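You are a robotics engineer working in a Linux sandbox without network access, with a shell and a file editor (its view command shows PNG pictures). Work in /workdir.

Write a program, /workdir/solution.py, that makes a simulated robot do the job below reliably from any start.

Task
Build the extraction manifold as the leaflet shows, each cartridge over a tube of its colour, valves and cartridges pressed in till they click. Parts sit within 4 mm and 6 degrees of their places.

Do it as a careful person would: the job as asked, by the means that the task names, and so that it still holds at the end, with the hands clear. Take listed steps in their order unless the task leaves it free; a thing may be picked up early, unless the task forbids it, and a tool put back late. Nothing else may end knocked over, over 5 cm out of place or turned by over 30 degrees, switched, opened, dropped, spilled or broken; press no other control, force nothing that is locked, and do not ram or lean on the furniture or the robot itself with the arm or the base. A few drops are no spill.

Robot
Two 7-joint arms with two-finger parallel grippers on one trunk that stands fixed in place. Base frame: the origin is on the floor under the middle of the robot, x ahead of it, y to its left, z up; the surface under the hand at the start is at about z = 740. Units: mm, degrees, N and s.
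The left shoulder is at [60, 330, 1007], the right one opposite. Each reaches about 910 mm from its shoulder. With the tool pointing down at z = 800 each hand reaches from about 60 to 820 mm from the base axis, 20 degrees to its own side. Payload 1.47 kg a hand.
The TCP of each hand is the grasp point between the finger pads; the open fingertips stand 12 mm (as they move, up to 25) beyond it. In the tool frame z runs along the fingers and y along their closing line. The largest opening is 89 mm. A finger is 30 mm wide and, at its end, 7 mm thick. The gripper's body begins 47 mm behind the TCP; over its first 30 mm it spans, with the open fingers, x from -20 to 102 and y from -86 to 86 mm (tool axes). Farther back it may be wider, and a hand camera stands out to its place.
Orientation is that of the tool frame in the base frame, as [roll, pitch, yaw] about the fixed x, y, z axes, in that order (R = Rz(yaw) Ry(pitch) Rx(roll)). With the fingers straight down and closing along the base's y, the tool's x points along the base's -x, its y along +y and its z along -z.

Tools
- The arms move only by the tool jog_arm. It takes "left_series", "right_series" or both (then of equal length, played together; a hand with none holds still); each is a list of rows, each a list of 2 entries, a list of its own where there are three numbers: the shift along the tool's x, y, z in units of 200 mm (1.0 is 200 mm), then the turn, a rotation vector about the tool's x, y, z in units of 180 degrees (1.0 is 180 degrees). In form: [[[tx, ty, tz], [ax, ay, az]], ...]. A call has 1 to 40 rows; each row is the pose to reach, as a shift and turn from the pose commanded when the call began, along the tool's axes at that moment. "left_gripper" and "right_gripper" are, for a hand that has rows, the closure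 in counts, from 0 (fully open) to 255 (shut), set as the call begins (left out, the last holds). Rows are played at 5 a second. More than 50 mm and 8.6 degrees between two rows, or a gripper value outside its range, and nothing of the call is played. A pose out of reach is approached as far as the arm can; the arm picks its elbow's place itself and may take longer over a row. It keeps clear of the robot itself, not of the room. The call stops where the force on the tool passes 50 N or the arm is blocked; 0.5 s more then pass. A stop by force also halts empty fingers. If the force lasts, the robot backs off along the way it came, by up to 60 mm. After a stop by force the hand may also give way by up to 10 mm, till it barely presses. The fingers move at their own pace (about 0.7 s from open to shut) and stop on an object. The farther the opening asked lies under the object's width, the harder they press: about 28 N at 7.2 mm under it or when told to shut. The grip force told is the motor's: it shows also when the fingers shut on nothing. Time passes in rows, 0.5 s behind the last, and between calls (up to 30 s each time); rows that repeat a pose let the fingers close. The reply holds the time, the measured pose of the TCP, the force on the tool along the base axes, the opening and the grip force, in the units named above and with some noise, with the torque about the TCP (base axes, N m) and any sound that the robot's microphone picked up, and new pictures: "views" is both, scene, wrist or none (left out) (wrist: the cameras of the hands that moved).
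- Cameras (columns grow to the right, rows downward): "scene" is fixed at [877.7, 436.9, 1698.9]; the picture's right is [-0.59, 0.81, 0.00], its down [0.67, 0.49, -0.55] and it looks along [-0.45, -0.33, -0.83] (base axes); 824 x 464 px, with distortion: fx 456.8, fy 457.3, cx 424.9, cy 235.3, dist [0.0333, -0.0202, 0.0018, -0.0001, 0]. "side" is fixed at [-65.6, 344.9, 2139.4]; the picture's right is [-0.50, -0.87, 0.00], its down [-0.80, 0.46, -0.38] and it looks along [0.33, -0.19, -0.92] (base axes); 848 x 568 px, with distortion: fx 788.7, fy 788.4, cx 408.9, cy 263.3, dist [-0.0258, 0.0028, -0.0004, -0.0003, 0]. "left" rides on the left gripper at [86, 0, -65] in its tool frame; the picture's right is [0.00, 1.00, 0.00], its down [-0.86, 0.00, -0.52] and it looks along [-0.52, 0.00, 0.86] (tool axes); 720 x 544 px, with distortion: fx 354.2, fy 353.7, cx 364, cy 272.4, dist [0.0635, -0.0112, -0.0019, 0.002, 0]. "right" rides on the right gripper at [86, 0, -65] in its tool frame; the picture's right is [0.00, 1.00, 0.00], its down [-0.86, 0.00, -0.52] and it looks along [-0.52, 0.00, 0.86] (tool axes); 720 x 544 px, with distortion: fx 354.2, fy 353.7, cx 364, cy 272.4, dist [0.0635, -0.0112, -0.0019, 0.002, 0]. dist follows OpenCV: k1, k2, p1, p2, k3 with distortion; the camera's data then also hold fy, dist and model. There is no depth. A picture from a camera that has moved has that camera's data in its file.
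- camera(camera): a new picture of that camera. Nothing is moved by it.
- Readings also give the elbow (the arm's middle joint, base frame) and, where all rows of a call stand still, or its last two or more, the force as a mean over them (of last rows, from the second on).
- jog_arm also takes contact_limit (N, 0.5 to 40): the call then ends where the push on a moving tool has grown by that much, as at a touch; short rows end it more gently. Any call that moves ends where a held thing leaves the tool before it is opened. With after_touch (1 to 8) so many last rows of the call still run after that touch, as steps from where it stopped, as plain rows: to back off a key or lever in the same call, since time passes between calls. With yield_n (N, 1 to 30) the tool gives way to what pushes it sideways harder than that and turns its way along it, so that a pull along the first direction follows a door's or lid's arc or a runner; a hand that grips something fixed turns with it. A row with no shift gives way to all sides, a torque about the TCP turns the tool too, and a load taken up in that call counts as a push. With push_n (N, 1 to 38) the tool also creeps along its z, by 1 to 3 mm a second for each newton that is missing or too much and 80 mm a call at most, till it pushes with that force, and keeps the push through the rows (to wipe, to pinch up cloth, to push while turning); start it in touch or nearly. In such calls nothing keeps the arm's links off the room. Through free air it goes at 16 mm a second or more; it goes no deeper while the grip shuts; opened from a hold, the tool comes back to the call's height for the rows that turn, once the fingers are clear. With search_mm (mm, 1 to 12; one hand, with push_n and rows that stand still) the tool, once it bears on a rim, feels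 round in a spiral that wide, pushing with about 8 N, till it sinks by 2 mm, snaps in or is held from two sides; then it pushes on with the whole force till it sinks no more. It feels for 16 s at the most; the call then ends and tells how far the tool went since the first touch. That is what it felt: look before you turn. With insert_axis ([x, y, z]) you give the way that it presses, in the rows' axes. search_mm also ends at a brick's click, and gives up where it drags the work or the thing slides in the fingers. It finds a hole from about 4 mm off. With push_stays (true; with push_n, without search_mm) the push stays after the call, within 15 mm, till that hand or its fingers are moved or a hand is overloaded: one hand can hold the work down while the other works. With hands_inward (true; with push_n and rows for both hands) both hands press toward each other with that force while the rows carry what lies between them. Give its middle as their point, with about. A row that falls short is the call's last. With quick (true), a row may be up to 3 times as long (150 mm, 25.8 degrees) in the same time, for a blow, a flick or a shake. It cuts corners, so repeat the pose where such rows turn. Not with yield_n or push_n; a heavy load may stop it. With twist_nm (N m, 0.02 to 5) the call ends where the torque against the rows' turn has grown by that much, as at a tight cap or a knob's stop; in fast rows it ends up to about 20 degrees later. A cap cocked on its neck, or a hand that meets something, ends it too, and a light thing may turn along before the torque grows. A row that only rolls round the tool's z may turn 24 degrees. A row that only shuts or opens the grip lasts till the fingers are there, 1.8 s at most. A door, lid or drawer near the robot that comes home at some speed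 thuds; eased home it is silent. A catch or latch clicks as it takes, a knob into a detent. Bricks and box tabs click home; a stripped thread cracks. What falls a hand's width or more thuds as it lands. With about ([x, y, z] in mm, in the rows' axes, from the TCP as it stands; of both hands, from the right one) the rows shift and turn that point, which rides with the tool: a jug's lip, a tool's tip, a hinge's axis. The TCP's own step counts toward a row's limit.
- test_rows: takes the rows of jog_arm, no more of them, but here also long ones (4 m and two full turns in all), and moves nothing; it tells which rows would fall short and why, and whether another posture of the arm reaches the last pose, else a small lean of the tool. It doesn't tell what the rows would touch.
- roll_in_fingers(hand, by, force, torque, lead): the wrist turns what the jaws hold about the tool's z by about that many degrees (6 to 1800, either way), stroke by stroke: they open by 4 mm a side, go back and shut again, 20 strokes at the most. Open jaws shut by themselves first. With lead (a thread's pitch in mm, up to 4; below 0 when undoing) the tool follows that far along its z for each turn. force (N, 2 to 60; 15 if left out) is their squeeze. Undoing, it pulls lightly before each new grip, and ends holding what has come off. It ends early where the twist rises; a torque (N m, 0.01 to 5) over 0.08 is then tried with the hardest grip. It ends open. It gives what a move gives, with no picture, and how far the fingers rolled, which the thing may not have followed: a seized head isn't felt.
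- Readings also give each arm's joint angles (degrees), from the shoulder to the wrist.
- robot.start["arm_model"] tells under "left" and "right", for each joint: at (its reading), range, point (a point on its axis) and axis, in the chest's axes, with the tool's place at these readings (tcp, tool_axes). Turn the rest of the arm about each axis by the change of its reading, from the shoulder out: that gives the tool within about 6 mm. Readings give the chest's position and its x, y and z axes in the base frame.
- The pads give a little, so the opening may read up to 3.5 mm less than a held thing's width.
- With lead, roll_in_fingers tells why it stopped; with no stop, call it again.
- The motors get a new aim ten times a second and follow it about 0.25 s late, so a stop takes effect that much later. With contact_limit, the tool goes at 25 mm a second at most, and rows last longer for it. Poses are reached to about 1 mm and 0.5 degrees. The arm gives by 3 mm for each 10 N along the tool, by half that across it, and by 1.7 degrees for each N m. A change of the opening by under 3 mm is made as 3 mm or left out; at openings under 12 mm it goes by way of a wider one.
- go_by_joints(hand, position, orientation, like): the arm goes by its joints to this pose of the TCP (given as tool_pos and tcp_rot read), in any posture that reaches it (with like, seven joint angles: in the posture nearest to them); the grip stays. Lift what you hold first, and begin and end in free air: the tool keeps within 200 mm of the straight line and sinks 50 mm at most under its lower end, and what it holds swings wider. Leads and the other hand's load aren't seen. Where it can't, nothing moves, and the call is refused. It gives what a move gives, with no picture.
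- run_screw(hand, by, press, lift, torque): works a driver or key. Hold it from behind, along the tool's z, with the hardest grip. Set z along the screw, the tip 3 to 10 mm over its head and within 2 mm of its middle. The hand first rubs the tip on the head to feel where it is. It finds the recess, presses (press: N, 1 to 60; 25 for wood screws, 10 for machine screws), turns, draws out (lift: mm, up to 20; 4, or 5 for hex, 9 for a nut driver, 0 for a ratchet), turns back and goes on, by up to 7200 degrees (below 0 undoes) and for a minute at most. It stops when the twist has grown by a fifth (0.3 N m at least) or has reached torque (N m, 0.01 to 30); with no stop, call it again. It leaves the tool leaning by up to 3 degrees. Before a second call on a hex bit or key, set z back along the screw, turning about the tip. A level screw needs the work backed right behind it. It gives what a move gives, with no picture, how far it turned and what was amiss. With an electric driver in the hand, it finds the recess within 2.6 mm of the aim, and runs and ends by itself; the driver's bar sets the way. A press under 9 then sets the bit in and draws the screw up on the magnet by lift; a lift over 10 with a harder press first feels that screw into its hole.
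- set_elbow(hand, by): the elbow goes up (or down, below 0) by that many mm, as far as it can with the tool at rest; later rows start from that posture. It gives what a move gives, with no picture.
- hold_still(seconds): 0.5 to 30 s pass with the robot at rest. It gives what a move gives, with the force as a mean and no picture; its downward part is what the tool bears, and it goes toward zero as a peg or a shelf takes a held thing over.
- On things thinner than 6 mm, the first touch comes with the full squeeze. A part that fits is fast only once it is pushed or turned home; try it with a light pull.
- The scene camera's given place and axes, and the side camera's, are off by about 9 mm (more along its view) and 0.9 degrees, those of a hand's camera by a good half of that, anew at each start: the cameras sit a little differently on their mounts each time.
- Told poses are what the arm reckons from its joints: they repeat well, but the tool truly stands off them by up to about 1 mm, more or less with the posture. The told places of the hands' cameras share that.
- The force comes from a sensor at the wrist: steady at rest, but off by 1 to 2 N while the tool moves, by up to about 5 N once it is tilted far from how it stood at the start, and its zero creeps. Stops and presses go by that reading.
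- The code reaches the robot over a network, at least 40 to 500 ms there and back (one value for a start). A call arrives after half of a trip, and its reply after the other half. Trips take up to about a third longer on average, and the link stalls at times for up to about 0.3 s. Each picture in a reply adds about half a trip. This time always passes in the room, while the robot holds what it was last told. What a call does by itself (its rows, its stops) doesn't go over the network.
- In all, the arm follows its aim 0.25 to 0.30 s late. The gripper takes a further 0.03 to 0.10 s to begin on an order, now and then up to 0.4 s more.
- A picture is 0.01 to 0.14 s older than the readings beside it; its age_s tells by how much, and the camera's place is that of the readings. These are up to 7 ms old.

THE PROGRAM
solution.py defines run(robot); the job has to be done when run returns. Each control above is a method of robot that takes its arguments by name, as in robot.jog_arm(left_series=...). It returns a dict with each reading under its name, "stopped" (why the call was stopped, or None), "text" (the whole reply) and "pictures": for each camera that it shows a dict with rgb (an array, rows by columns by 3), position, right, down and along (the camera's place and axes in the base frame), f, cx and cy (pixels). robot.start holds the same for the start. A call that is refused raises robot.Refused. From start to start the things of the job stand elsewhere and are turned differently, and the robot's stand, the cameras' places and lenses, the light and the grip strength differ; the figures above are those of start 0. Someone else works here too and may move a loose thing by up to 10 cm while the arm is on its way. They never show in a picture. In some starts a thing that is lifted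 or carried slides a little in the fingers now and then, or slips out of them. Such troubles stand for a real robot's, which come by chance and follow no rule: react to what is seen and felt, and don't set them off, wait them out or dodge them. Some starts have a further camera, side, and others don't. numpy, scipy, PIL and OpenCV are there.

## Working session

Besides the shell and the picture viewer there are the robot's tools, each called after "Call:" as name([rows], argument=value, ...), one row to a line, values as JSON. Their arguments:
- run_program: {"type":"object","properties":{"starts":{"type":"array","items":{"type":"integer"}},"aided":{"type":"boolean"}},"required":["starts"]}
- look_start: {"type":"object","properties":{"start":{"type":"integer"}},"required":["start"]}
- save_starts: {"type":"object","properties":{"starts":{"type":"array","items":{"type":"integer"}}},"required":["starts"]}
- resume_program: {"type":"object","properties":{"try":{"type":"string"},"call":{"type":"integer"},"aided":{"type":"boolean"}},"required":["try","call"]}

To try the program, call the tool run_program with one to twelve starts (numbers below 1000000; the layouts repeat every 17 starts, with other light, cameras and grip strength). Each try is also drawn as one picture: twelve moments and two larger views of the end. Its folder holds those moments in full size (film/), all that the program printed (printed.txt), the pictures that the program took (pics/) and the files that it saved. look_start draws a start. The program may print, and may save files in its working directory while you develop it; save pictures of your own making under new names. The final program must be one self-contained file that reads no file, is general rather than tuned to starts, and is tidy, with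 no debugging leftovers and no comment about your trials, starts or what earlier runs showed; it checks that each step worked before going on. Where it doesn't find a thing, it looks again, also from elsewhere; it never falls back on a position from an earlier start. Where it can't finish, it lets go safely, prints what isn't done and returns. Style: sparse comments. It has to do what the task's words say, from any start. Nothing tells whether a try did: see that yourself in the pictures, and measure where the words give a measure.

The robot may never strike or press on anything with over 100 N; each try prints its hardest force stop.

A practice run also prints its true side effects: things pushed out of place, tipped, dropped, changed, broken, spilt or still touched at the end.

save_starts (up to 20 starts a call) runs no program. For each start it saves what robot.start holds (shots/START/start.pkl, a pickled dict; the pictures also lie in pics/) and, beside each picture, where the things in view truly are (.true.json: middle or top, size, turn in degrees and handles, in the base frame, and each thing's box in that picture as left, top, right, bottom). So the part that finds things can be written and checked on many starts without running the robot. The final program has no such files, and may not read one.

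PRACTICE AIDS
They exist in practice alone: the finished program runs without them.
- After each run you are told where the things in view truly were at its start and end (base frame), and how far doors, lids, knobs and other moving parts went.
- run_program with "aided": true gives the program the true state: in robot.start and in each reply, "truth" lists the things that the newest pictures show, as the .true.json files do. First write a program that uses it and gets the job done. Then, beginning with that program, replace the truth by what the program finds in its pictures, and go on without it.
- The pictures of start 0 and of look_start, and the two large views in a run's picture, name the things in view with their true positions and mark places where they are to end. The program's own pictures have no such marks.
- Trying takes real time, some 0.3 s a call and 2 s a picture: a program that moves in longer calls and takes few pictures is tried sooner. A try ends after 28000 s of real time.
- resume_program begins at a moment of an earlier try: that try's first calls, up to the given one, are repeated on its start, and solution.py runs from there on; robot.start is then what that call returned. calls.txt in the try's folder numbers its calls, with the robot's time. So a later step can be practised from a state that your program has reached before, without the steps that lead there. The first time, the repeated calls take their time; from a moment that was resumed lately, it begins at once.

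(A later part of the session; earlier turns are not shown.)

```bash
cd /workdir && wc -l src/*.py && cat src/a_geometry.py src/b_shapes.py
```

```text
  142 src/a_geometry.py
  216 src/b_shapes.py
  213 src/c_vision.py
  200 src/d_search.py
  237 src/e_arm.py
  164 src/f_bench.py
  504 src/g_job.py
 1676 total
"""Builds the extraction manifold: rack, tubes, lid, valves, cartridges.

The left hand assembles. The right hand picks lying parts up and hands them over.
Units are mm, degrees and N.
"""
import collections
import copy
import functools
import itertools

import cv2
import numpy as np
from scipy import ndimage
from scipy.optimize import least_squares
from scipy.spatial.transform import Rotation

TABLE = 740.0
X, Y, Z = np.eye(3)


# ---------------------------------------------------------------- geometry

def length(v):
    return np.linalg.norm(v, axis=-1)


def unit(v):
    v = np.asarray(v, float)
    return v / (length(v)[..., None] + 1e-12)


def dot(a, b):
    return (a * b).sum(-1)


def cross(a, b):
    return a[..., [1, 2, 0]] * b[..., [2, 0, 1]] - a[..., [2, 0, 1]] * b[..., [1, 2, 0]]


def turn(axis, degrees=1.0):
    return cv2.Rodrigues(np.asarray(axis, float) * np.radians(degrees))[0]


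def rotvec(R):
    return Rotation.from_matrix(R).as_rotvec(degrees=True)


def wrap(degrees):
    return (degrees + 180.0) % 360.0 - 180.0


def heading(v):
    return np.degrees(np.arctan2(v[1], v[0]))


def frame(z, x):
    """Axes with the given z, and with x as near to the given one as can be."""
    z = unit(z)
    x = unit(x - z * (z @ x))
    return np.c_[x, cross(z, x), z]


def downward(yaw, lean=0.0):
    """Tool axes with the fingers down; the camera looks toward `yaw`, and so does the lean."""
    return turn(Z, yaw) @ turn(Y, -lean) @ np.diag([-1.0, 1.0, -1.0])


class Pose:
    def __init__(self, p=(0, 0, 0), R=np.eye(3)):
        self.p, self.R = np.array(p, float), R

    def __matmul__(self, other):
        return Pose(self(other.p), self.R @ other.R)

    def __add__(self, shift):
        return Pose(self.p + shift, self.R)

    def __sub__(self, shift):
        return Pose(self.p - shift, self.R)

    def __call__(self, points):
        return self.p + np.asarray(points) @ self.R.T

    def local(self, points):
        return (points - self.p) @ self.R

    def inverse(self):
        return Pose(-self.p @ self.R, self.R.T)

    @property
    def yaw(self):
        return heading(self.R[:, 0])


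def turned(pose, R, pivot):
    return Pose(pivot, R) @ (pose - pivot)


def standing(x, y, yaw, z=TABLE):
    return Pose((x, y, z), turn(Z, yaw))


class Box:
    def __init__(self, pose, half):
        self.pose, self.half = pose, half

    def moved(self, pose):
        return Box(pose @ self.pose, self.half)

    def distance(self, points):
        d = np.abs(self.pose.local(points)) - self.half
        return length(np.maximum(d, 0)) + np.minimum(d.max(-1), 0)

    def hides(self, eye, points):
        start = self.pose.local(eye)
        way = self.pose.local(points) - start + 1e-9
        a, b = (-self.half - start) / way, (self.half - start) / way
        near, far = np.minimum(a, b).max(-1), np.maximum(a, b).min(-1)
        return (near < far) & (far > 0) & ((1 - near) * length(way) > 1.0)

    def skin(self, spacing):
        ticks = [np.linspace(-h, h, int(np.ceil(2 * h / spacing)) + 1) for h in self.half]
        points = np.stack(np.meshgrid(*ticks), -1).reshape(-1, 3)
        return self.pose(points[(np.abs(points) > self.half - 1e-6).any(1)])


def span(x, y, z, R=np.eye(3)):
    """A box from its range along each axis; a single number is a half width."""
    ranges = np.array([(-r, r) if np.isscalar(r) else sorted(r) for r in (x, y, z)], float)
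    return Box(Pose(R @ ranges.mean(1), R), (ranges[:, 1] - ranges[:, 0]) / 2)


def clearance(points, boxes, most=200.0):
    """Each point's distance from the nearest box."""
    flat = points.reshape(-1, 3)
    middle = (flat.min(0) + flat.max(0)) / 2
    reach = length(flat.max(0) - middle) + most
    least = np.full(points.shape[:-1], most)
    for box in boxes:
        if box.distance(middle) < reach:
            least = np.minimum(least, box.distance(points))
    return least
# ---------------------------------------------------------------- shapes

GREY, RED, YELLOW, BLUE, GREEN, OWN = range(6)
COLOURS = {RED: "red", YELLOW: "yellow", BLUE: "blue"}
COLUMNS = {RED: -46.0, YELLOW: 0.0, BLUE: 46.0}
GRID = [(x, y) for y in (24.0, -24.0) for x in COLUMNS.values()]
ROW = [(x, 0.0) for x in np.arange(-100.0, 101.0, 40.0)]
LENS = Pose((86.4, 0, -65.8), np.array([[0, -0.8555, -0.5179], [1, 0, 0], [0, -0.5179, 0.8555]]))
LENS_TILT = 31.2


def edge(points, tangent, outward, channel, face, other=0 * Z):
    """Samples of an edge whose inside is high in `channel`.

    With two faces it shows as an outline; with one it is a mark on that face.
    """
    columns = points, tangent, outward, face, other
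    return np.c_[np.hstack(np.broadcast_arrays(*map(np.atleast_2d, columns))),
                 np.full(len(points), channel)]


def line(a, b, spacing):
    count = max(1, round(length(b - a) / spacing))
    return a + (np.arange(count)[:, None] + 0.5) / count * (b - a)


def spokes(count, offset=0.0):
    angles = 2 * np.pi * (np.arange(count) + offset) / count
    return np.c_[np.cos(angles), np.sin(angles), np.zeros(count)]


def box_edges(box, channel, spacing, trim=0.5, axes=(0, 1, 2)):
    rows = []
    for i, s, t in itertools.product(axes, (-1, 1), (-1, 1)):
        j, k = (i + 1) % 3, (i + 2) % 3
        along, a, b = box.pose.R[:, i], s * box.pose.R[:, j], t * box.pose.R[:, k]
        middle = box.pose.p + a * box.half[j] + b * box.half[k]
        end = along * (box.half[i] - trim)
        rows.append(edge(line(middle - end, middle + end, spacing), along, a + b, channel, a, b))
    return rows


def rectangle(middle, u, v, channel, face, spacing, sign=1):
    return [edge(line(middle + s * a - 0.85 * b, middle + s * a + 0.85 * b, spacing), unit(b),
                 sign * s * unit(a), channel, face)
            for a, b in ((u, v), (v, u)) for s in (-1, 1)]


def holes(places, z, radius, face=Z, sign=-1):
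    out = spokes(12)
    return [edge(radius * out + (x, y, z), cross(Z, out), sign * out, GREY, face) for x, y in places]


class Shape:
    """A thing that stands on the bench; its origin is under its middle."""

    def __init__(self, name, top, half, boxes, edges, places=(), knob=None, opaque=None):
        self.name, self.top, self.half, self.places, self.knob = name, top, half, places, knob
        self.boxes = boxes + ([span(7, 7, (top, knob))] if knob else [])
        self.opaque = self.boxes if opaque is None else opaque
        self.edges = np.vstack(edges)
        self.points = np.vstack([box.skin(15) for box in self.boxes])

    def hides(self, eye, points):
        if not self.knob:
            return np.zeros(len(points), bool)
        return span(9, 9, (self.top + 1, self.knob + 2)).hides(eye, points)


def plate(name, half, top, thick, places, radius, knob=None):
    outline = box_edges(span(*half, (top - thick, top)), GREY, 9, trim=8, axes=(0, 1))
    return Shape(name, top, half, [span(*half, (0, top))], outline + holes(places, top, radius),
                 places, knob, [span(*half, (top - thick, top))] if knob else None)


def tank(empty):
    walls = [span((s * 75, s * 83), 58, (0, 113)) for s in (-1, 1)]
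    walls += [span(83, (s * 50, s * 58), (0, 113)) for s in (-1, 1)]
    fittings = span(66, (-88, -58), (0, 70))
    edges = rectangle(113 * Z, 83 * X, 58 * Y, GREY, Z, 6) + rectangle(113 * Z, 75 * X, 50 * Y, GREY, Z, 6, -1) * empty
    for (colour, x), face in itertools.product(COLUMNS.items(), (-Y, Y)):
        edges += rectangle(np.array([x, -58, 99]), 12 * X, 8 * Z, colour, face, 5)
    return Shape("tank", 113, (83, 58), walls + [fittings, span(83, 58, (0, 11))], edges)


def leaflet():
    slope = turn(X, 57.5)
    board = span(210, (0, 297), (-3, 4), slope).moved(Pose((0, -20, 0)))
    edges = [edge(line(np.array([-205, -20, 3]), np.array([205, -20, 3]), 12), X, -Y, GREY, Z)]
    for s in (-1, 1):
        corner = np.array([s * 210, -20, 5])
        edges.append(edge(line(corner, corner + 200 * slope[:, 1], 12), slope[:, 1], s * X, GREY, slope[:, 2]))
    return Shape("leaflet", 3, (210, 20), [board, span(210, (-20, 172), (0, 6)), span(210, (135, 172), (0, 250))], edges)


class Rod:
    """A round part. Its origin is the middle of its top; z runs to its tip and x to its tap.

    `rest` is the height of its top and its slope when it lies. It is picked up `across` so far
    from its top, and held from above with the fingertips at `depth`.
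    """

    def __init__(self, name, sections, rest, across, depth, tap=None, bore=None):
        self.name, self.sections, self.tap = name, sections, tap
        self.rest, self.across, self.depth = rest, across, depth
        self.length = sections[-1][1]
        self.radius = self.radius_at(self.length / 2)
        mark = tap or next(span(r, r, (a, b)) for a, b, r, channel in sections if channel == OWN)
        self.mark, self.mark_half = mark.pose.p, mark.half
        self.boxes = [span(r, r, (a, b)) for a, b, r, _ in sections] + ([tap] if tap else [])
        self.opaque = self.boxes
        self.roll = 15 if tap else 0.01
        self.core = np.outer(np.linspace(3, self.length - 12, 8), Z)
        self.points = np.vstack([r * spokes(8) + s * Z for a, b, r, _ in sections
                                 for s in np.linspace(a, b, 2 + int((b - a) / 12))]
                                + ([tap.skin(14)] if tap else []))
        edges = box_edges(tap, GREEN, 1.5) if tap else []
        edges += holes([(0, 0)], bore[1], bore[0], -Z) if bore else []
        out, before, after = spokes(32), spokes(32, -0.5), spokes(32, 0.5)
        for a, b, r, channel in sections:
            if channel is None:
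                continue
            edges += [edge(r * out + s, Z, out, channel, before, after) for s in line(a * Z, b * Z, 2.5)]
            for s, end in ((a, -Z), (b, Z)):
                rim = r * out + s * Z
                if channel == OWN:
                    edges.append(edge(rim, cross(Z, out), end, OWN, out))
                elif self.radius_at(s + end[2] * 0.1) < r - 0.5:
                    edges.append(edge(rim, cross(Z, out), out + end, channel, out, end))
        self.edges = np.vstack(edges)

    def radius_at(self, s):
        return sum(r * ((s >= a) & (s < b)) for a, b, r, _ in self.sections)

    def hides_mark(self, eyes):
        return (eyes[:, 0] < -0.8 * length(eyes[:, :2])) & bool(self.tap)

    def hides(self, eye, points):
        way = points + np.array([1.5, 3, 5, 8, 12, 17, 23, 30])[:, None, None] * unit(eye - points)
        hidden = (length(way[..., :2]) < self.radius_at(way[..., 2]) - 0.4).any(0)
        hidden &= length(points[:, :2]) > self.radius_at(points[:, 2]) - 3
        return hidden | Box(self.tap.pose, self.tap.half - 0.3).hides(eye, points) if self.tap else hidden


TANK, FILLED_TANK = TANKS = tank(empty=True), tank(empty=False)
LEAFLET = leaflet()
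RACK = plate("rack", (73.5, 48.5), 58, 4, GRID, 9, knob=96)
LID = plate("lid", (83, 58), 38, 13, GRID, 5.25, knob=59)
LOW_STAND = plate("valve stand", (125, 32), 20, 8, ROW, 2.6)
HIGH_STAND = plate("stand", (125, 32), 48, 8, ROW, 9)
VALVE = Rod("valve", [(0, 27, 6, GREY), (27, 34.6, 1.9, GREY)], (6, 0), 30, 10,
            tap=span((9.2, 13), 1.4, (11.5, 25)), bore=(2.2, 1.5))
CARTRIDGE = Rod("cartridge", [(0, 2.5, 9.9, GREY), (2.5, 6.5, 7.9, GREY), (6.5, 30.4, 8.15, OWN),
                              (30.4, 66.3, 7.9, GREY), (66.3, 74.1, 2, GREY)], (9.8, 1.7), 48, 14)
TUBE = Rod("tube", [(0, 2, 8, None), (2, 20, 8.3, OWN), (20, 85, 8, None)], (8, 0), 50, 22)


class Thing:
    def __init__(self, shape, pose, colour=GREY):
        self.shape, self.pose, self.colour = shape, pose, colour
        self.support = self.seen = 0.0

    def __str__(self):
        return f"{COLOURS.get(self.colour, '')} {self.shape.name}".strip()

    @property
    def upright(self):
        return self.pose.R[2, 2] < -0.9

    @property
    def tip(self):
        return self.pose(self.shape.length * Z)

    @property
    def mark(self):
        return self.pose(self.shape.mark)

    def at(self, pose):
        return Thing(self.shape, pose, self.colour)

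    def boxes(self):
        return [box.moved(self.pose) for box in self.shape.boxes]

    def points(self):
        return self.pose(self.shape.points)

    def places(self):
        return self.pose([(x, y, self.shape.top) for x, y in self.shape.places])


def solids(things):
    return [box for thing in things for box in thing.boxes()]


def screens(things):
    return [box.moved(thing.pose) for thing in things for box in thing.shape.opaque]


def fingertip(width):
    """How far the fingers stand beyond the TCP; they swing on 56 mm links."""
    return np.sqrt(56 ** 2 - (width / 2 - 8.5) ** 2) - 30.6


def gripper(width):
    """Boxes in the tool frame: first the fingers, then their links, the body and the camera."""
    tip, w = fingertip(width), width / 2
    boxes = []
    for s in (-1, 1):
        boxes += [span(15, (s * w, s * (w + 4)), (tip - 42, tip)),
                  span(8, (s * w, s * (w + 7.5)), (tip - 42, tip)),
                  span(8, (s * w, s * (w + 13)), (tip - 42, tip - 14)),
                  span(13, (s * (w + 1), s * (w + 20)), (tip - 58, tip - 38)),
                  span(15, (s * 8, s * max(56, w + 32)), (-55, tip - 56))]
    return boxes + [span(7, 50 + 0.83 * w, (-88, -50)), span((-24, 31), 51, (-80, -47)),
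                    span((-34, 36), 51, (-150, -80)), span(40, 54, (-195, -150)), span(65, 65, (-260, -195)),
                    span((-56, -30), 18, (-118, -81)), span((36, 72), 6, (-128, -95)), span((70, 109), 15, (-100, -64))]
```

```bash
cd /workdir && cat src/c_vision.py
```

```text
# ---------------------------------------------------------------- vision

def channels(rgb):
    r, g, b = np.moveaxis(rgb.astype(np.float32), -1, 0)
    return np.stack([(r + g + b) / 3, r - np.maximum(g, b), np.minimum(r, g) - b,
                     b - np.maximum(r, g), g - np.maximum(r, b)])


def vividness(rgb):
    return channels(rgb) / (rgb.max(-1) + 25.0)


def mounted(told, mount):
    return told @ Pose(mount[:3], turn(mount[3:]))


class View:
    """An undistorted hand-camera picture; `mount` is that camera's correction, shared by its views."""

    def __init__(self, picture, mount, fingers):
        self.K = np.array([[picture["f"], 0, picture["cx"]], [0, picture["fy"], picture["cy"]], [0, 0, 1]])
        size = picture["rgb"].shape[1::-1]
        maps = cv2.initUndistortRectifyMap(self.K, np.array(picture["dist"]), None, self.K, size, cv2.CV_32FC1)
        self.rgb = cv2.remap(picture["rgb"], *maps, cv2.INTER_CUBIC, borderMode=cv2.BORDER_REPLICATE)
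        self.margin = np.array([26, 14])
        axes = np.c_[picture["right"], picture["down"], picture["along"]]
        self.told = Pose(picture["position"], Rotation.from_matrix(axes).as_matrix())
        self.mount, self.fingers = mount, fingers

    @property
    def pose(self):
        return mounted(self.told, self.mount)

    def without(self, boxes):
        view = copy.copy(self)
        view.fingers = self.fingers + boxes
        return view

    def project(self, points, pose=None):
        q = (pose or self.pose).local(points) @ self.K.T
        return q[..., :2] / np.maximum(q[..., 2:], 1.0)

    def ray(self, pixel):
        return unit(self.pose.R @ np.linalg.solve(self.K, np.r_[pixel, 1]))

    def shows(self, points, boxes=()):
        uv, eye = self.project(points), self.pose.p
        shown = ((uv > self.margin) & (uv < self.rgb.shape[1::-1] - self.margin)).all(-1)
        for box in (*self.fingers, *boxes):
            if shown.any():
                shown[shown] = ~box.hides(eye, points[shown])
        return shown

    def sample(self, uv):
        return cv2.remap(self.rgb, uv.astype(np.float32), None, cv2.INTER_LINEAR,
                         borderMode=cv2.BORDER_REPLICATE)


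def plan(middle, half, step, z):
    x, y = np.meshgrid(*(m + np.arange(-h, h + step / 2, step) for m, h in zip(middle, half)))
    return np.stack([x, y, np.full_like(x, z)], -1)


def outline_field(views, grid):
    """Low inside bright outlines that lie in the grid's plane, high just outside them."""
    total, count = np.zeros((2, *grid.shape[:2]), np.float32), 0.5
    for view in views:
        shown = ndimage.binary_erosion(view.shows(grid), iterations=3, border_value=1)
        grey = np.log(view.sample(view.project(grid)).mean(-1, dtype=np.float32) + 30)
        slope = np.array(np.gradient(cv2.GaussianBlur(grey, None, 0.8)))
        total += shown * slope / (np.hypot(*slope) + 0.06)
        count = count + shown
    total /= count
    return cv2.GaussianBlur(np.gradient(total[0], axis=0) + np.gradient(total[1], axis=1), None, 0.7)


def locate(shape, views, middle, half, yaws, count=1, floor=TABLE, step=2.0):
    """The likeliest places of a shape's outline around `middle`."""
    radius = int(np.hypot(*shape.half) / step) + 2
    grid = plan(middle, np.add(half, radius * step), step, floor + shape.top)
    field = outline_field(views, grid).astype(np.float32)
    around = plan((0, 0), (radius * step,) * 2, step, 0)
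    scores = []
    for yaw in yaws:
        inside = (shape.half - np.abs(around @ turn(Z, yaw))[..., :2]).min(-1)
        template = np.clip(inside / step + 0.5, 0, 1)
        if shape in TANKS:
            template -= np.clip((inside - 8) / step + 0.5, 0, 1)
        scores.append(-cv2.matchTemplate(field, template.astype(np.float32), cv2.TM_CCORR))
    best, which = np.max(scores, 0), np.argmax(scores, 0)
    places = grid[radius:-radius, radius:-radius]
    found = []
    for _ in range(count):
        peak = np.unravel_index(best.argmax(), best.shape)
        found.append(Thing(shape, standing(*places[peak][:2], yaws[which[peak]], floor)))
        best[length(places - places[peak]) < 25] = -np.inf
    return found


def match_edges(view, thing, pose, reach, boxes):
    """For each visible edge sample: its place, image normal, the pixel found and how clearly."""
    rows = thing.shape.edges
    eye = pose.local(view.pose.p)
    sight = unit(eye - rows[:, :3])
    first, second = dot(sight, rows[:, 9:12]), dot(sight, rows[:, 12:15])
    rows = rows[np.where(rows[:, 12:15].any(1), first * second < 0, first > 0.3)]
    rows = rows[~thing.shape.hides(eye, rows[:, :3]) & view.shows(pose(rows[:, :3]), boxes)]
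    if not len(rows):
        return None
    uv = view.project(pose(rows[:, :3]))
    along = unit(view.project(pose(rows[:, :3] + 0.1 * rows[:, 3:6])) - uv)
    normal = along[:, ::-1] * (1, -1)
    normal *= np.sign(dot(normal, view.project(pose(rows[:, :3] + 0.1 * rows[:, 6:9])) - uv))[:, None]
    pixels = max(1.5, reach * view.K[0, 0] / np.median(length(eye - rows[:, :3])))
    offsets = np.arange(-np.ceil(pixels) - 2, np.ceil(pixels) + 2.1, 0.5)
    across = uv[:, None] + offsets[:, None] * normal[:, None]
    rgb = np.mean([view.sample(across + s * along[:, None]) for s in (-0.8, 0, 0.8)], 0)
    channel = np.where(rows[:, 15] == OWN, thing.colour, rows[:, 15]).astype(int)
    index = np.arange(len(rows))
    fall = -2 * ndimage.gaussian_filter1d(channels(rgb)[channel, index], 1.4, order=1, mode="nearest")
    peaks = fall * (fall >= np.roll(fall, 1, 1)) * (fall >= np.roll(fall, -1, 1)) * (np.abs(offsets) <= pixels)
    best = (np.sqrt(np.maximum(peaks, 0)) * np.exp(-(offsets / pixels) ** 2)).argmax(1).clip(1, len(offsets) - 2)
    a, b, c = (fall[index, best + k] for k in (-1, 0, 1))
    offset = offsets[best] + 0.25 * np.clip((a - c) / np.minimum(a - 2 * b + c, -1e-6), -1, 1)
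    clarity = np.clip(peaks[index, best] / (2.5 + 0.035 * rgb.mean(-1)[index, best]) - 0.5, 0, 1)
    return rows[:, :3], normal, uv + offset[:, None] * normal, clarity, pixels


def fit(thing, views, spread, boxes=(), axes=np.eye(3), pivot=None, reaches=(6, 4, 2.5, 1.5, 1)):
    """The thing moved onto its edges in the views.

    `spread` is how far it may shift along, and turn about, `axes`. The result's `support` is the
    share of its visible edges that were found, and `seen` is their number.
    """
    pivot = thing.pose.p if pivot is None else pivot
    # Each view gets a small image shift and a glare width of its own.
    stiffness = 1 / np.r_[spread, [0.5, 0.5, 0.5] * len(views)] ** 2
    x = np.zeros(len(stiffness))

    def posed():
        R = turn(axes @ x[3:6])
        return Pose(pivot + axes @ x[:3] + R @ (thing.pose.p - pivot), R @ thing.pose.R)

    for reach in reaches:
        matches = [match_edges(view, thing, posed(), reach, boxes) for view in views]
        for _ in range(3):
            H, g, pose = np.diag(stiffness), stiffness * x, posed()
            found = seen = 0
            for k, (view, match) in enumerate(zip(views, matches)):
                if match is None:
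                    continue
                local, normal, target, clarity, pixels = match
                points, own = pose(local), slice(6 + 3 * k, 9 + 3 * k)
                uv = view.project(points)
                slope = np.stack([dot(normal, view.project(points + 0.01 * e) - uv) for e in np.eye(3)], 1) / 0.01
                J = np.zeros((len(points), len(x)))
                J[:, :3] = slope @ axes
                J[:, 3:6] = np.radians(cross(points - pivot - axes @ x[:3], slope) @ axes)
                J[:, own] = np.c_[normal, np.ones(len(points))]
                error = dot(normal, uv - target) + J[:, own] @ x[own]
                weight = clarity / (1 + (error / (0.4 * pixels)) ** 2) ** 2
                H += J.T @ (weight[:, None] * J)
                g += J.T @ (weight * error)
                found += clarity[np.abs(error) < 0.6 * pixels].sum()
                seen += len(points)
            x -= np.linalg.solve(H, g)
    result = thing.at(posed())
    result.support, result.seen = found / max(seen, 1), seen
    return result


def fit_standing(thing, views, boxes=(), give=0.3, **options):
    return fit(thing, views, (8, 8, give, 0.1, 0.1, 4), boxes, **options)


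def find_dots(view, thing):
    """Pairs of a place on the thing and the pixel of the dark dot that is seen there."""
    pairs = []
    for local, place in zip(thing.shape.places, thing.places()):
        grid = plan(place[:2], (11, 11), 0.5, place[2])
        if not view.shows(grid[::11, ::11]).all():
            continue
        grey = view.sample(view.project(grid)).mean(-1)
        dark = np.clip(1 - grey / np.percentile(grey, 70), 0.12, 1) - 0.12
        if dark.max() < 0.2:
            continue
        middle = (grid * dark[..., None]).sum((0, 1)) / dark.sum()
        if dark[length(grid - middle) > 8].sum() < 0.03 * dark.sum():
            pairs.append(((*local, thing.shape.top), view.project(middle)))
    return pairs


def calibrate(views, things):
    """Corrects the mount of the views' camera from the dots on the things; returns the dots that agree."""
    sightings = []
    for view, (k, thing) in itertools.product(views, enumerate(things)):
        if view.shows(thing.places()).sum() >= 3:
            here = locate(thing.shape, [view], thing.pose.p[:2], (26, 26), thing.pose.yaw + np.arange(-4, 5, 2))[0]
            pairs = find_dots(view, fit_standing(here, [view], give=3))
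            if len(pairs) >= 3:
                sightings.append((view, k, *map(np.array, zip(*pairs))))
    if len(sightings) < 3:
        return 0

    def errors(x):
        poses = [standing(*place) for place in x[6:].reshape(-1, 3)]
        misses = [view.project(poses[k](local), mounted(view.told, x[:6])) - uv for view, k, local, uv in sightings]
        return np.r_[np.vstack(misses).ravel(), 0.1 * x[:3], x[3:6]]

    start = np.r_[np.zeros(6), np.ravel([(*thing.pose.p[:2], thing.pose.yaw) for thing in things])]
    x = least_squares(errors, start, loss="soft_l1", f_scale=0.7).x
    views[0].mount[:] = x[:6]
    return int((length(errors(x)[:-6].reshape(-1, 2)) < 1.5).sum())
```

```bash
cd /workdir && cat src/d_search.py
```

```text
# ---------------------------------------------------------------- search

def find_standing(shape, views, others, middle=(520, 110), half=(320, 540), last=None):
    """The best supported thing of that shape that stands clear of the others, or None."""
    yaws = np.arange(51.0, 130.0, 3.0) if shape is LEAFLET else np.arange(0.0, 180.0, 3.0)
    floor = last.pose.p[2] if last else TABLE
    best, bar = None, 0.45
    for guess in [last] * bool(last) + locate(shape, views, middle, half, yaws, 4, floor):
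        if guess is not last and clearance(np.array([(*guess.pose.p[:2], TABLE)]), solids(others))[0] < 30:
            continue
        for flip in {"tank": (0, 180), "leaflet": (180,)}.get(shape.name, (0,)) if guess is not last else (0,):
            thing = fit_standing(guess.at(guess.pose @ Pose(R=turn(Z, flip))), views, screens(others),
                                 give=3 if shape is HIGH_STAND else 1)
            if thing.seen > 40 and thing.support > bar:
                best, bar = thing, thing.support + 0.1 * (guess is last)
    return best


def find_again(thing, views, others):
    """A standing thing at or near its last place, turned as little as its symmetry allows."""
    found = find_standing(thing.shape, views, others, thing.pose.p[:2], (120, 120), thing)
    if found and thing.shape not in TANKS and abs(wrap(found.pose.yaw - thing.pose.yaw)) > 90:
        found.pose = found.pose @ Pose(R=turn(Z, 180))
    return found


def find_by_dots(shape, views):
    """A thing with dots, found in single views of a camera whose mount is not yet known."""
    sightings = [(len(find_dots(view, thing)) + thing.support, thing) for view in views
                 for guess in locate(shape, [view], (450, -50), (230, 300), np.arange(50, 131, 4), 4)
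                 for thing in [fit_standing(guess, [view], give=3)]]
    score, thing = max(sightings, key=lambda sighting: sighting[0])
    return thing if score > 4 else None


def spots(view):
    """Coloured patches in a view: colour, ray and area on a unit sphere."""
    vivid = vividness(cv2.GaussianBlur(view.rgb, None, 0.8))
    for colour in (RED, YELLOW, BLUE, GREEN):
        _, _, stats, middles = cv2.connectedComponentsWithStats((vivid[colour] > 0.2).astype(np.uint8))
        for area, middle in zip(stats[1:, cv2.CC_STAT_AREA], middles[1:]):
            ray = view.ray(middle)
            if area >= 6:
                yield colour, ray, area * (ray @ view.pose.R[:, 2]) ** 3 / view.K[0, 0] ** 2


def lying(shape, yaw, roll=0.0):
    """Axes of a rod at rest with its tip toward `yaw` and its tap rolled away from straight up."""
    return turn(Z, yaw) @ turn(Y, shape.rest[1]) @ frame(X, Z) @ turn(Z, roll)


def likeness(shape, colour, poses, views, boxes):
    """How much the views look like the rod, for each of the poses."""
    places, axes = np.array([pose.p for pose in poses])[:, None], np.array([pose.R for pose in poses])
    axis = axes[:, None, :, 2]
    s, r, channel = np.array([(s, r, channel) for a, b, r, channel in shape.sections if b - a > 5 and channel is not None
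                              for s in np.linspace(a + 2.5, b - 2.5, 1 + int((b - a) / 8))]).T
    core, r, n = places + s[:, None] * axis, r[:, None], 2 * len(s)
    half = shape.mark_half[2]
    mark = places + (shape.mark + np.outer((2 - half, 0, half - 2, -half - 2.5, half + 2.5), Z)) @ axes.transpose(0, 2, 1)
    ends = places + np.array([[-5], [shape.length + 5]]) * axis
    total, count = 0.0, 3.0
    for view in views:
        side = unit(cross(axis, mark[:, 1:2] - view.pose.p))
        front = cross(axis, side)
        points = np.concatenate([core + r * (0.9 * front + k * side) for k in (-0.45, 0.45)]
                                + [core + k * (r + 3.5) * side for k in (-1, 1)]
                                + [ends, mark + shape.mark_half[1] * front], 1)
        shown, rgb = view.shows(points, boxes), view.sample(view.project(points))
        shown[:, -5:] &= ~shape.hides_mark(((view.pose.p - places) @ axes)[:, 0])[:, None]
        vivid = np.clip(vividness(rgb)[colour] / 0.12 - 1, -1, 1)
        grey = np.log(rgb.min(-1) + 20.0)
        lighter = np.clip((grey[:, :n] - grey[:, n:2 * n]) / 0.25 - 1, -1, 1)
        if shape.tap:
            lighter = np.maximum(lighter, np.minimum(vivid[:, :n], 0.5))
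        sides = np.where(np.tile(channel, 2) == OWN, np.minimum(vivid[:, :n], -vivid[:, n:2 * n]), lighter)
        beyond = np.clip((grey[:, :n].max(1)[:, None] - grey[:, -7:-5]) / 0.3 - 1, -1, 1)
        band = np.c_[vivid[:, -5:-2], np.minimum(-vivid[:, -2:], vivid[:, -5:-2].max(1)[:, None])]
        weight = np.c_[shown[:, :n] & shown[:, n:2 * n], shown[:, -7:-5] * (shape is not TUBE), 1.5 * shown[:, -5:]]
        total = total + (weight * np.c_[sides, beyond, band]).sum(1)
        count = count + weight.sum(1)
    return total / count


def search(rod, views, boxes, axes, shifts, turns=((0,), (0,), (0,)), pivot=None):
    """The rod at the likeliest of its poses when shifted along, and turned about, `axes`."""
    pivot = rod.pose.p if pivot is None else pivot
    leans = [turned(rod.pose, turn(axes @ angles), pivot) for angles in itertools.product(*turns)]
    poses = [pose + axes @ shift for pose in leans for shift in itertools.product(*shifts)]
    scores = likeness(rod.shape, rod.colour, poses, views, boxes)
    best = poses[scores.argmax()]
    good = [pose for pose, score in zip(poses, scores) if score > scores.max() - 0.03 and np.trace(pose.R.T @ best.R) > 2.7]
    return rod.at(Pose(np.mean([pose.p for pose in good], 0),
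                       Rotation.from_matrix([pose.R for pose in good]).mean().as_matrix()))


def settle(rod, views, boxes):
    """Fits a rod that lies, or stands in a hole; the support also tells how like the rod it looks."""
    roll, reaches = rod.shape.roll, (4, 2.5, 1.5, 1)
    if rod.upright:
        rod = fit(rod, views, (1.5, 1.5, 3, 1.5, 1.5, roll), boxes, reaches=reaches)
    else:
        axes, middle = frame(rod.pose.R[:, 2], Z), rod.pose(rod.shape.length / 2 * Z)
        rod = search(rod, views, boxes, axes, ((0,), (-3, 0, 3), range(-10, 11, 2)), ((-7, 0, 7), (0,), (0,)), middle)
        rod = fit(rod, views, (1, 6, 6, 10, 2, roll), boxes, axes, middle, reaches)
    score = likeness(rod.shape, rod.colour, [rod.pose], views, boxes)[0]
    rod.support = (rod.support + score) / 2 - 0.2 * (rod.shape is TUBE and not rod.upright)
    return rod


def lowest_top(shape, hole):
    """Where the top of a rod is when it stands as deep as can be in a stand's hole."""
    return hole + 27 * Z if shape is VALVE else np.r_[hole[:2], TABLE + 5 + shape.length]


def rod_guesses(shape, eye, ray, scene):
    """Poses of a rod whose coloured mark lies on the ray."""
    guesses = []
    for yaw, roll in itertools.product(range(0, 360, 6), (-110, -45, 0, 45, 110) if shape.tap else (0,)):
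        R = lying(shape, yaw, roll)
        mark = R @ shape.mark
        guesses.append(Pose(eye + ray * (TABLE + shape.rest[0] + mark[2] - eye[2]) / ray[2] - mark, R))
    room = clearance(np.array([guess(shape.core) for guess in guesses]), screens(scene), 10).min(1)
    guesses = [guess for guess, free in zip(guesses, room > 1) if free]
    for stand in scene:
        if stand.shape is (LOW_STAND if shape is VALVE else HIGH_STAND):
            variants = [(yaw, 0) for yaw in range(0, 360, 20)] if shape.tap else [(0, lift) for lift in (0, 5, 10)]
            for hole, (yaw, lift) in itertools.product(stand.places(), variants):
                pose = Pose(lowest_top(shape, hole) + lift * Z, downward(yaw))
                if length(cross(pose(shape.mark) - eye, ray)) < 12:
                    guesses.append(pose)
    return guesses


def overlap(rod, other):
    room = min(clearance(a.pose(a.shape.core), b.boxes()).min() for a, b in ((rod, other), (other, rod)))
    return room < 1 or length(rod.mark - other.mark) < 5


def find_rods(shapes, views, scene, near=None, radius=np.inf):
    """Rods of these shapes that the views show, the surest first."""
    boxes = screens(scene)
    patches = []
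    for view in views:
        eye = view.pose.p
        for colour, ray, area in spots(view):
            low, high = (eye + ray * (TABLE + h - eye[2]) / min(ray[2], -0.1) for h in (10, 85))
            area *= length(low - eye) ** 2
            on_bench = ray[2] < -0.45 and 170 < low[0] < 930 and -520 < high[1] < 760
            close = near is None or length(cross(near - eye, ray)) < radius
            sized = 8 < area < 300 if colour == GREEN else 60 < area < 1100
            if on_bench and close and sized and view.shows(high[None], boxes)[0]:
                patches.append((area * ray[2] ** 4, view, colour, ray, low, high))
    found = []
    for _, view, colour, ray, low, high in sorted(patches, key=lambda patch: -patch[0]):
        eye = view.pose.p
        if any(rod.colour == colour and rod.support > 0.55 and length(cross(rod.mark - eye, ray)) < 12 for rod in found):
            continue
        witnesses = [other for other in views if other.shows(np.array([low, high]), boxes).any()]
        witnesses = sorted(witnesses, key=lambda other: (other is not view, length(other.pose.p - low)))[:4]
        for shape in shapes:
            guesses = rod_guesses(shape, eye, ray, scene) if (shape is VALVE) == (colour == GREEN) else []
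            guesses = [guess for guess in guesses if view.shows(guess(shape.mark[None]), boxes)[0]]
            if not guesses:
                continue
            scores = likeness(shape, colour, guesses, witnesses, boxes)
            axes = np.array([guess.R[:, 2] for guess in guesses])
            for best in {scores.argmax(), (scores - 9 * (axes @ axes[scores.argmax()] > 0.5)).argmax()}:
                if scores[best] > max(0.1, scores.max() - 0.3):
                    rod = settle(Thing(shape, guesses[best], colour), witnesses, boxes)
                    rivals = [other for other in found if overlap(rod, other)]
                    if rod.support > max([0.4] + [other.support for other in rivals]):
                        found = [other for other in found if other not in rivals] + [rod]
    return sorted(found, key=lambda rod: -rod.support)


def measure_offered(rod, views, boxes, axes):
    """A rod in the other hand; `axes` are toward that hand, along its closing line and along the rod."""
    grip, steps = rod.pose(rod.shape.across * Z), np.arange(-6, 7, 2)
    rod = search(rod, views, boxes, axes, (steps, (-3, 0, 3), steps), ((0,), (0,), range(0, 360, 15) if rod.shape.tap else (0,)))
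    rod = search(rod, views, boxes, axes, ((-2, 0, 2), (-1, 0, 1), (-2, 0, 2)), ((0,), range(-15, 16, 5), (0,)), grip)
    return fit(rod, views, (3, 2, 3, 1.5, 6, rod.shape.roll), boxes, axes, grip, (3, 2, 1.5, 1))


def measure_held(rod, view, axes):
    """A rod that hangs in the camera's own hand, with the height of its tip known."""
    floor, rolls = rod.tip[2], range(-45, 46, 15) if rod.shape.tap else (0,)
    for _ in range(2):
        rod = search(rod, [view], (), axes, ((-4, -2, 0, 2, 4), (0,), (0,)), ((0,), range(-18, 19, 3), rolls))
        rod = rod.at(rod.pose + (floor - rod.tip[2]) * Z)
    return fit(rod, [view], (3, 1, 0.2, 1.5, 5, rod.shape.roll), (), axes, rod.tip, (4, 2.5, 1.5, 1, 0.7))


def measure_slide(rod, view, axes):
    """A rod in the camera's own hand that may have slid or rolled between the pads."""
    return fit(rod, [view], (1, 0.1, 1, 0.1, 2, rod.shape.roll), (), axes, reaches=(4, 2.5, 1.5, 1, 0.7))


def measure_seated(rod, views, boxes):
    return fit(rod, views, (0.3, 0.3, 3, 4, 4, rod.shape.roll), boxes, pivot=rod.tip)
```

```bash
cd /workdir && cat src/e_arm.py
```

```text
# ---------------------------------------------------------------- arms

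CLUTTER = span(2000, 2000, (0, TABLE + 115))
GIVE_ALONG, GIVE_ACROSS, GIVE_OUTWARD = 0.3, 0.15, 0.2


class Setback(Exception):
    """A step that did not work out and may be tried again."""


class Chain:
    """Kinematics of one arm."""

    def __init__(self, model, chest):
        self.at, self.limits = np.array(model["at"]), np.array(model["range"])
        self.points, self.axes = chest(model["point"]), unit(model["axis"]) @ chest.R.T
        self.tool = chest @ Pose(model["tcp"], Rotation.from_matrix(np.array(model["tool_axes"]).T).as_matrix())
        self.shoulder = self.points[0]

    def forward(self, q):
        R, t = np.eye(3), np.zeros(3)
        points, axes = np.zeros((2, 7, 3))
        for i in range(7):
            points[i], axes[i] = R @ self.points[i] + t, R @ self.axes[i]
            R = R @ turn(self.axes[i], q[i] - self.at[i])
            t = points[i] - R @ self.points[i]
        return Pose(t, R) @ self.tool, points, axes

    def solve(self, pose, q):
        """Joint angles near q, with the same swivel, that are well within their limits; or None."""
        q, free = np.array(q, float), [0, 1, 3, 4, 5, 6]
        for _ in range(25):
            tool, points, axes = self.forward(q)
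            error = np.r_[pose.p - tool.p, 200 * np.radians(rotvec(pose.R @ tool.R.T))]
            if length(error) < 0.1:
                q[6] = wrap(q[6])
                margin = np.minimum(q - self.limits[:, 0], self.limits[:, 1] - q).min()
                return q if margin > 8 and q[3] > 28 else None
            J = np.c_[cross(axes, tool.p - points), 200 * axes][free].T
            step = np.degrees(J.T @ np.linalg.solve(J @ J.T + 25 * np.eye(6), error))
            q[free] += step * min(1.0, 30 / np.abs(step).max())
        return None

    def postures(self, pose):
        """Elbow-up joint angles for a pose, the most upright first."""
        wrist = pose.p - 250 * pose.R[:, 2] - self.shoulder
        reach = np.hypot(*wrist[:2])
        for swivel in (0, 25, -25, 50, -50) if reach < 800 else ():
            q = np.array([heading(wrist) * self.axes[0, 2] - swivel, (reach - 480) / 4.5, swivel,
                          np.clip(225 - reach / 4, 45, 170), 0, 70, 0])
            twist = self.forward(q)[0].R.T @ pose.R
            q[6] = heading((twist[0, 0] + twist[1, 1], twist[1, 0] - twist[0, 1]))
            q = self.solve(pose, q * np.r_[np.ones(6), np.sign(self.axes[6] @ self.tool.R[:, 2])])
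            if q is not None:
                yield q

    def reaches(self, *poses):
        """Whether the poses can be reached one from the other."""
        return any(all(self.solve(pose, q) is not None for pose in poses[1:]) for q in self.postures(poses[0]))


@functools.lru_cache(None)
def gripper_skin(width):
    boxes = gripper(width)
    return np.vstack([box.skin(8) for box in boxes[:10]] + [box.skin(18) for box in boxes[10:]])


class Arm:
    """One arm with its camera. `load` is what it holds, in the tool frame."""

    def __init__(self, robot, side, bench):
        self.robot, self.side, self.bench = robot, side, bench
        chest = Pose(robot.start["chest position"], np.array(robot.start["chest axes"]).T)
        self.chain = Chain(robot.start["arm_model"][side], chest)
        self.sign = 1 if side == "left" else -1
        self.home = Pose((330, self.sign * 540, 1090), downward(self.sign * 120))
        self.mount, self.other = np.zeros(6), None
        self.load, self.grasp, self.clicked = None, None, False
        self.read(robot.start)

    def read(self, reply):
        R = Rotation.from_euler("xyz", reply[f"{self.side}_tcp_rot"], degrees=True).as_matrix()
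        self.reply, self.pose = reply, Pose(reply[f"{self.side}_tool_pos"], R)
        self.width, self.force = reply[f"{self.side}_width"], np.array(reply[f"{self.side}_ft_force"])
        self.joints = np.array(reply[f"{self.side}_joint angles"])
        self.clicked |= "snap" in str(reply.get("heard"))

    def command(self, name, **arguments):
        reply = getattr(self.robot, name)(**arguments)
        self.read(reply)
        self.other.read(reply)
        for arm in (self, self.other):
            if arm.load and arm.width < 5:
                lost, arm.load = arm.load, None
                raise Setback(f"the {lost} slipped out of the {arm.side} hand")

    def boxes(self):
        return [box.moved(self.pose) for box in gripper(self.width)]

    def held(self):
        return self.load.at(self.pose @ self.load.pose)

    def holds(self, thing):
        self.load = thing.at(self.pose.inverse() @ thing.pose)

    def carrying(self, pose):
        """The hand's pose that puts the load at the given one."""
        return pose @ self.load.pose.inverse()

    def awkwardness(self, pose):
        """Least where the camera stands on the far side of the hand."""
        return pose.R[:, 0] @ (self.chain.shoulder - pose.p)

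    def skin(self, width=None):
        points = gripper_skin(round(self.width if width is None else width))
        return np.vstack([points, self.load.pose(self.load.shape.points)]) if self.load else points

    def nudge(self, shift=0 * Z, twist=0 * Z, width=None, step=35.0, rest=0, **options):
        """Shifts and turns the aim in a straight line (base axes); tells whether the move was stopped."""
        count = int(max(1, np.ceil(length(shift) / step), np.ceil(length(twist) / 8)))
        rows = [[(shift @ self.pose.R * k / count / 200).tolist(), (twist @ self.pose.R * k / count / 180).tolist()]
                for k in range(1, count + 1)]
        options[f"{self.side}_series"] = rows + rows[-1:] * rest
        if width is not None:
            options[f"{self.side}_gripper"] = int(np.clip(round((89.5 - width) / 0.353), 0, 255))
        self.command("jog_arm", **options)
        return bool(self.reply["stopped"])

    def jog(self, pose, **options):
        stopped = self.nudge(pose.p - self.pose.p, rotvec(pose.R @ self.pose.R.T), **options)
        if "contact_limit" not in options and length(pose.p - self.pose.p) > 6:
            raise Setback(f"the {self.side} hand fell short of its aim")
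        return stopped

    def feel(self, pose, limit=4.0, step=5.0):
        """Moves slowly toward a pose until it touches something; returns the way that is left."""
        self.jog(pose, step=max(step, length(pose.p - self.pose.p) / 38), contact_limit=limit)
        return length(pose.p - self.pose.p)

    def grip(self, thing, widths):
        self.nudge(width=0, rest=4)
        if not widths[0] < self.width < widths[1]:
            raise Setback(f"the {self.side} hand did not get hold of the {thing}")
        self.holds(thing)

    def open(self, width):
        self.load = None
        self.nudge(width=width, rest=2)

    def look(self):
        self.nudge(views="wrist", width=None if self.load else 89, rest=4 * (not self.load and self.width < 80))
        return View(self.reply["pictures"][self.side], self.mount, self.boxes()[:10])

    def obstacles(self):
        return [CLUTTER, *self.bench.boxes(), *self.other.boxes(), *(self.other.held().boxes() if self.other.load else [])]

    def above(self, pose, width=None):
        """The lowest pose straight above this one that stands in free air."""
        points, boxes, rise = pose(self.skin(width)), [CLUTTER, *self.bench.boxes()], 0.0
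        while (room := clearance(points + rise * Z, boxes, 30).min()) < 27 and rise < 400:
            rise += 29 - room
        return pose + rise * Z

    def rise(self):
        pose = self.above(self.pose)
        if pose.p[2] > self.pose.p[2] + 6:
            self.jog(pose)

    def sweeps_free(self, q0, q1):
        points, count = self.skin()[::3], 3 + int(np.abs(q1 - q0) @ (1.5, 1, 1, 1, 1, 1, 0.5) / 6)
        path = np.array([self.chain.forward(q)[0](points) for q in np.linspace(q0, q1, count)])
        room = clearance(path, self.obstacles(), 20).min(1)
        return room[-1] > 0 and room.min() > min(18, room[0] - 3, room[-1] - 3)

    def routes(self, goal):
        """Ways to the goal as lists of pose and joint angles, the most direct first."""
        def raised(pose, near, z):
            high = pose + (z - pose.p[2]) * Z
            return [(high, self.chain.solve(high, near))] if z > pose.p[2] + 15 else []

        low = min(self.pose.p[2], goal.p[2])
        home = [(self.home, q) for q in itertools.islice(self.chain.postures(self.home), 1)]
        for detour, q, level in itertools.product(([], home), list(self.chain.postures(goal))[:3], (0, 40, 90, 150, 220)):
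            route = raised(self.pose, self.joints, low + level) + detour + raised(goal, q, low + level) + [(goal, q)]
            joints = [self.joints] + [q for _, q in route]
            if all(q is not None for q in joints) and all(map(self.sweeps_free, joints, joints[1:])):
                yield route

    def travel(self, goal):
        """Goes to a pose in free air by the joints."""
        self.rise()
        for refusals in range(6):
            route = next(itertools.islice(self.routes(goal), refusals, None), None)
            if route is None:
                break
            try:
                for pose, q in route:
                    angles = Rotation.from_matrix(pose.R).as_euler("xyz", degrees=True)
                    self.command("go_by_joints", hand=self.side, position=pose.p.tolist(),
                                 orientation=angles.tolist(), like=q.tolist())
                    if length(pose.p - self.pose.p) > 6:
                        raise Setback(f"the {self.side} arm was stopped on its way")
                return
            except self.robot.Refused:
                continue
        raise Setback(f"the {self.side} arm has no free way")

    def park(self):
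        if length(self.pose.p - self.home.p) > 10:
            self.travel(self.home)

    def viewpoints(self, points, distance, slant, boxes):
        """Free poses that show the points, the clearest first."""
        middle = (points.min(0) + points.max(0)) / 2
        inward, options = heading(self.chain.shoulder - middle), []
        for farther, pitch, yaw in itertools.product((0, 50, 110), (0, 20, 40), range(-135, 136, 45)):
            R = downward(inward + yaw, pitch - LENS_TILT)
            eye = middle - (distance + farther) * (R @ LENS.R[:, 2])
            hidden = np.mean(np.any([box.hides(eye, points) for box in boxes], 0))
            options.append((300 * hidden + farther + 0.1 * abs(yaw) + 1.5 * abs(pitch - slant), Pose(eye - R @ LENS.p, R)))
        for _, pose in sorted(options, key=lambda option: option[0]):
            if clearance(pose(self.skin()), self.obstacles(), 30).min() > 22 and self.chain.reaches(pose):
                yield pose

    def views_of(self, points, distance=230, slant=10, boxes=(), count=2):
        """Pictures of the points from different sides."""
        self.other.park()
        views, sights = [], []
        for pose in self.viewpoints(points, distance, slant, boxes):
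            sight = pose.R @ LENS.R[:, 2]
            if len(views) < count and all(sight @ other < 0.93 for other in sights):
                self.travel(pose)
                views.append(self.look())
                sights.append(sight)
            if len(views) == count:
                break
        return views
```

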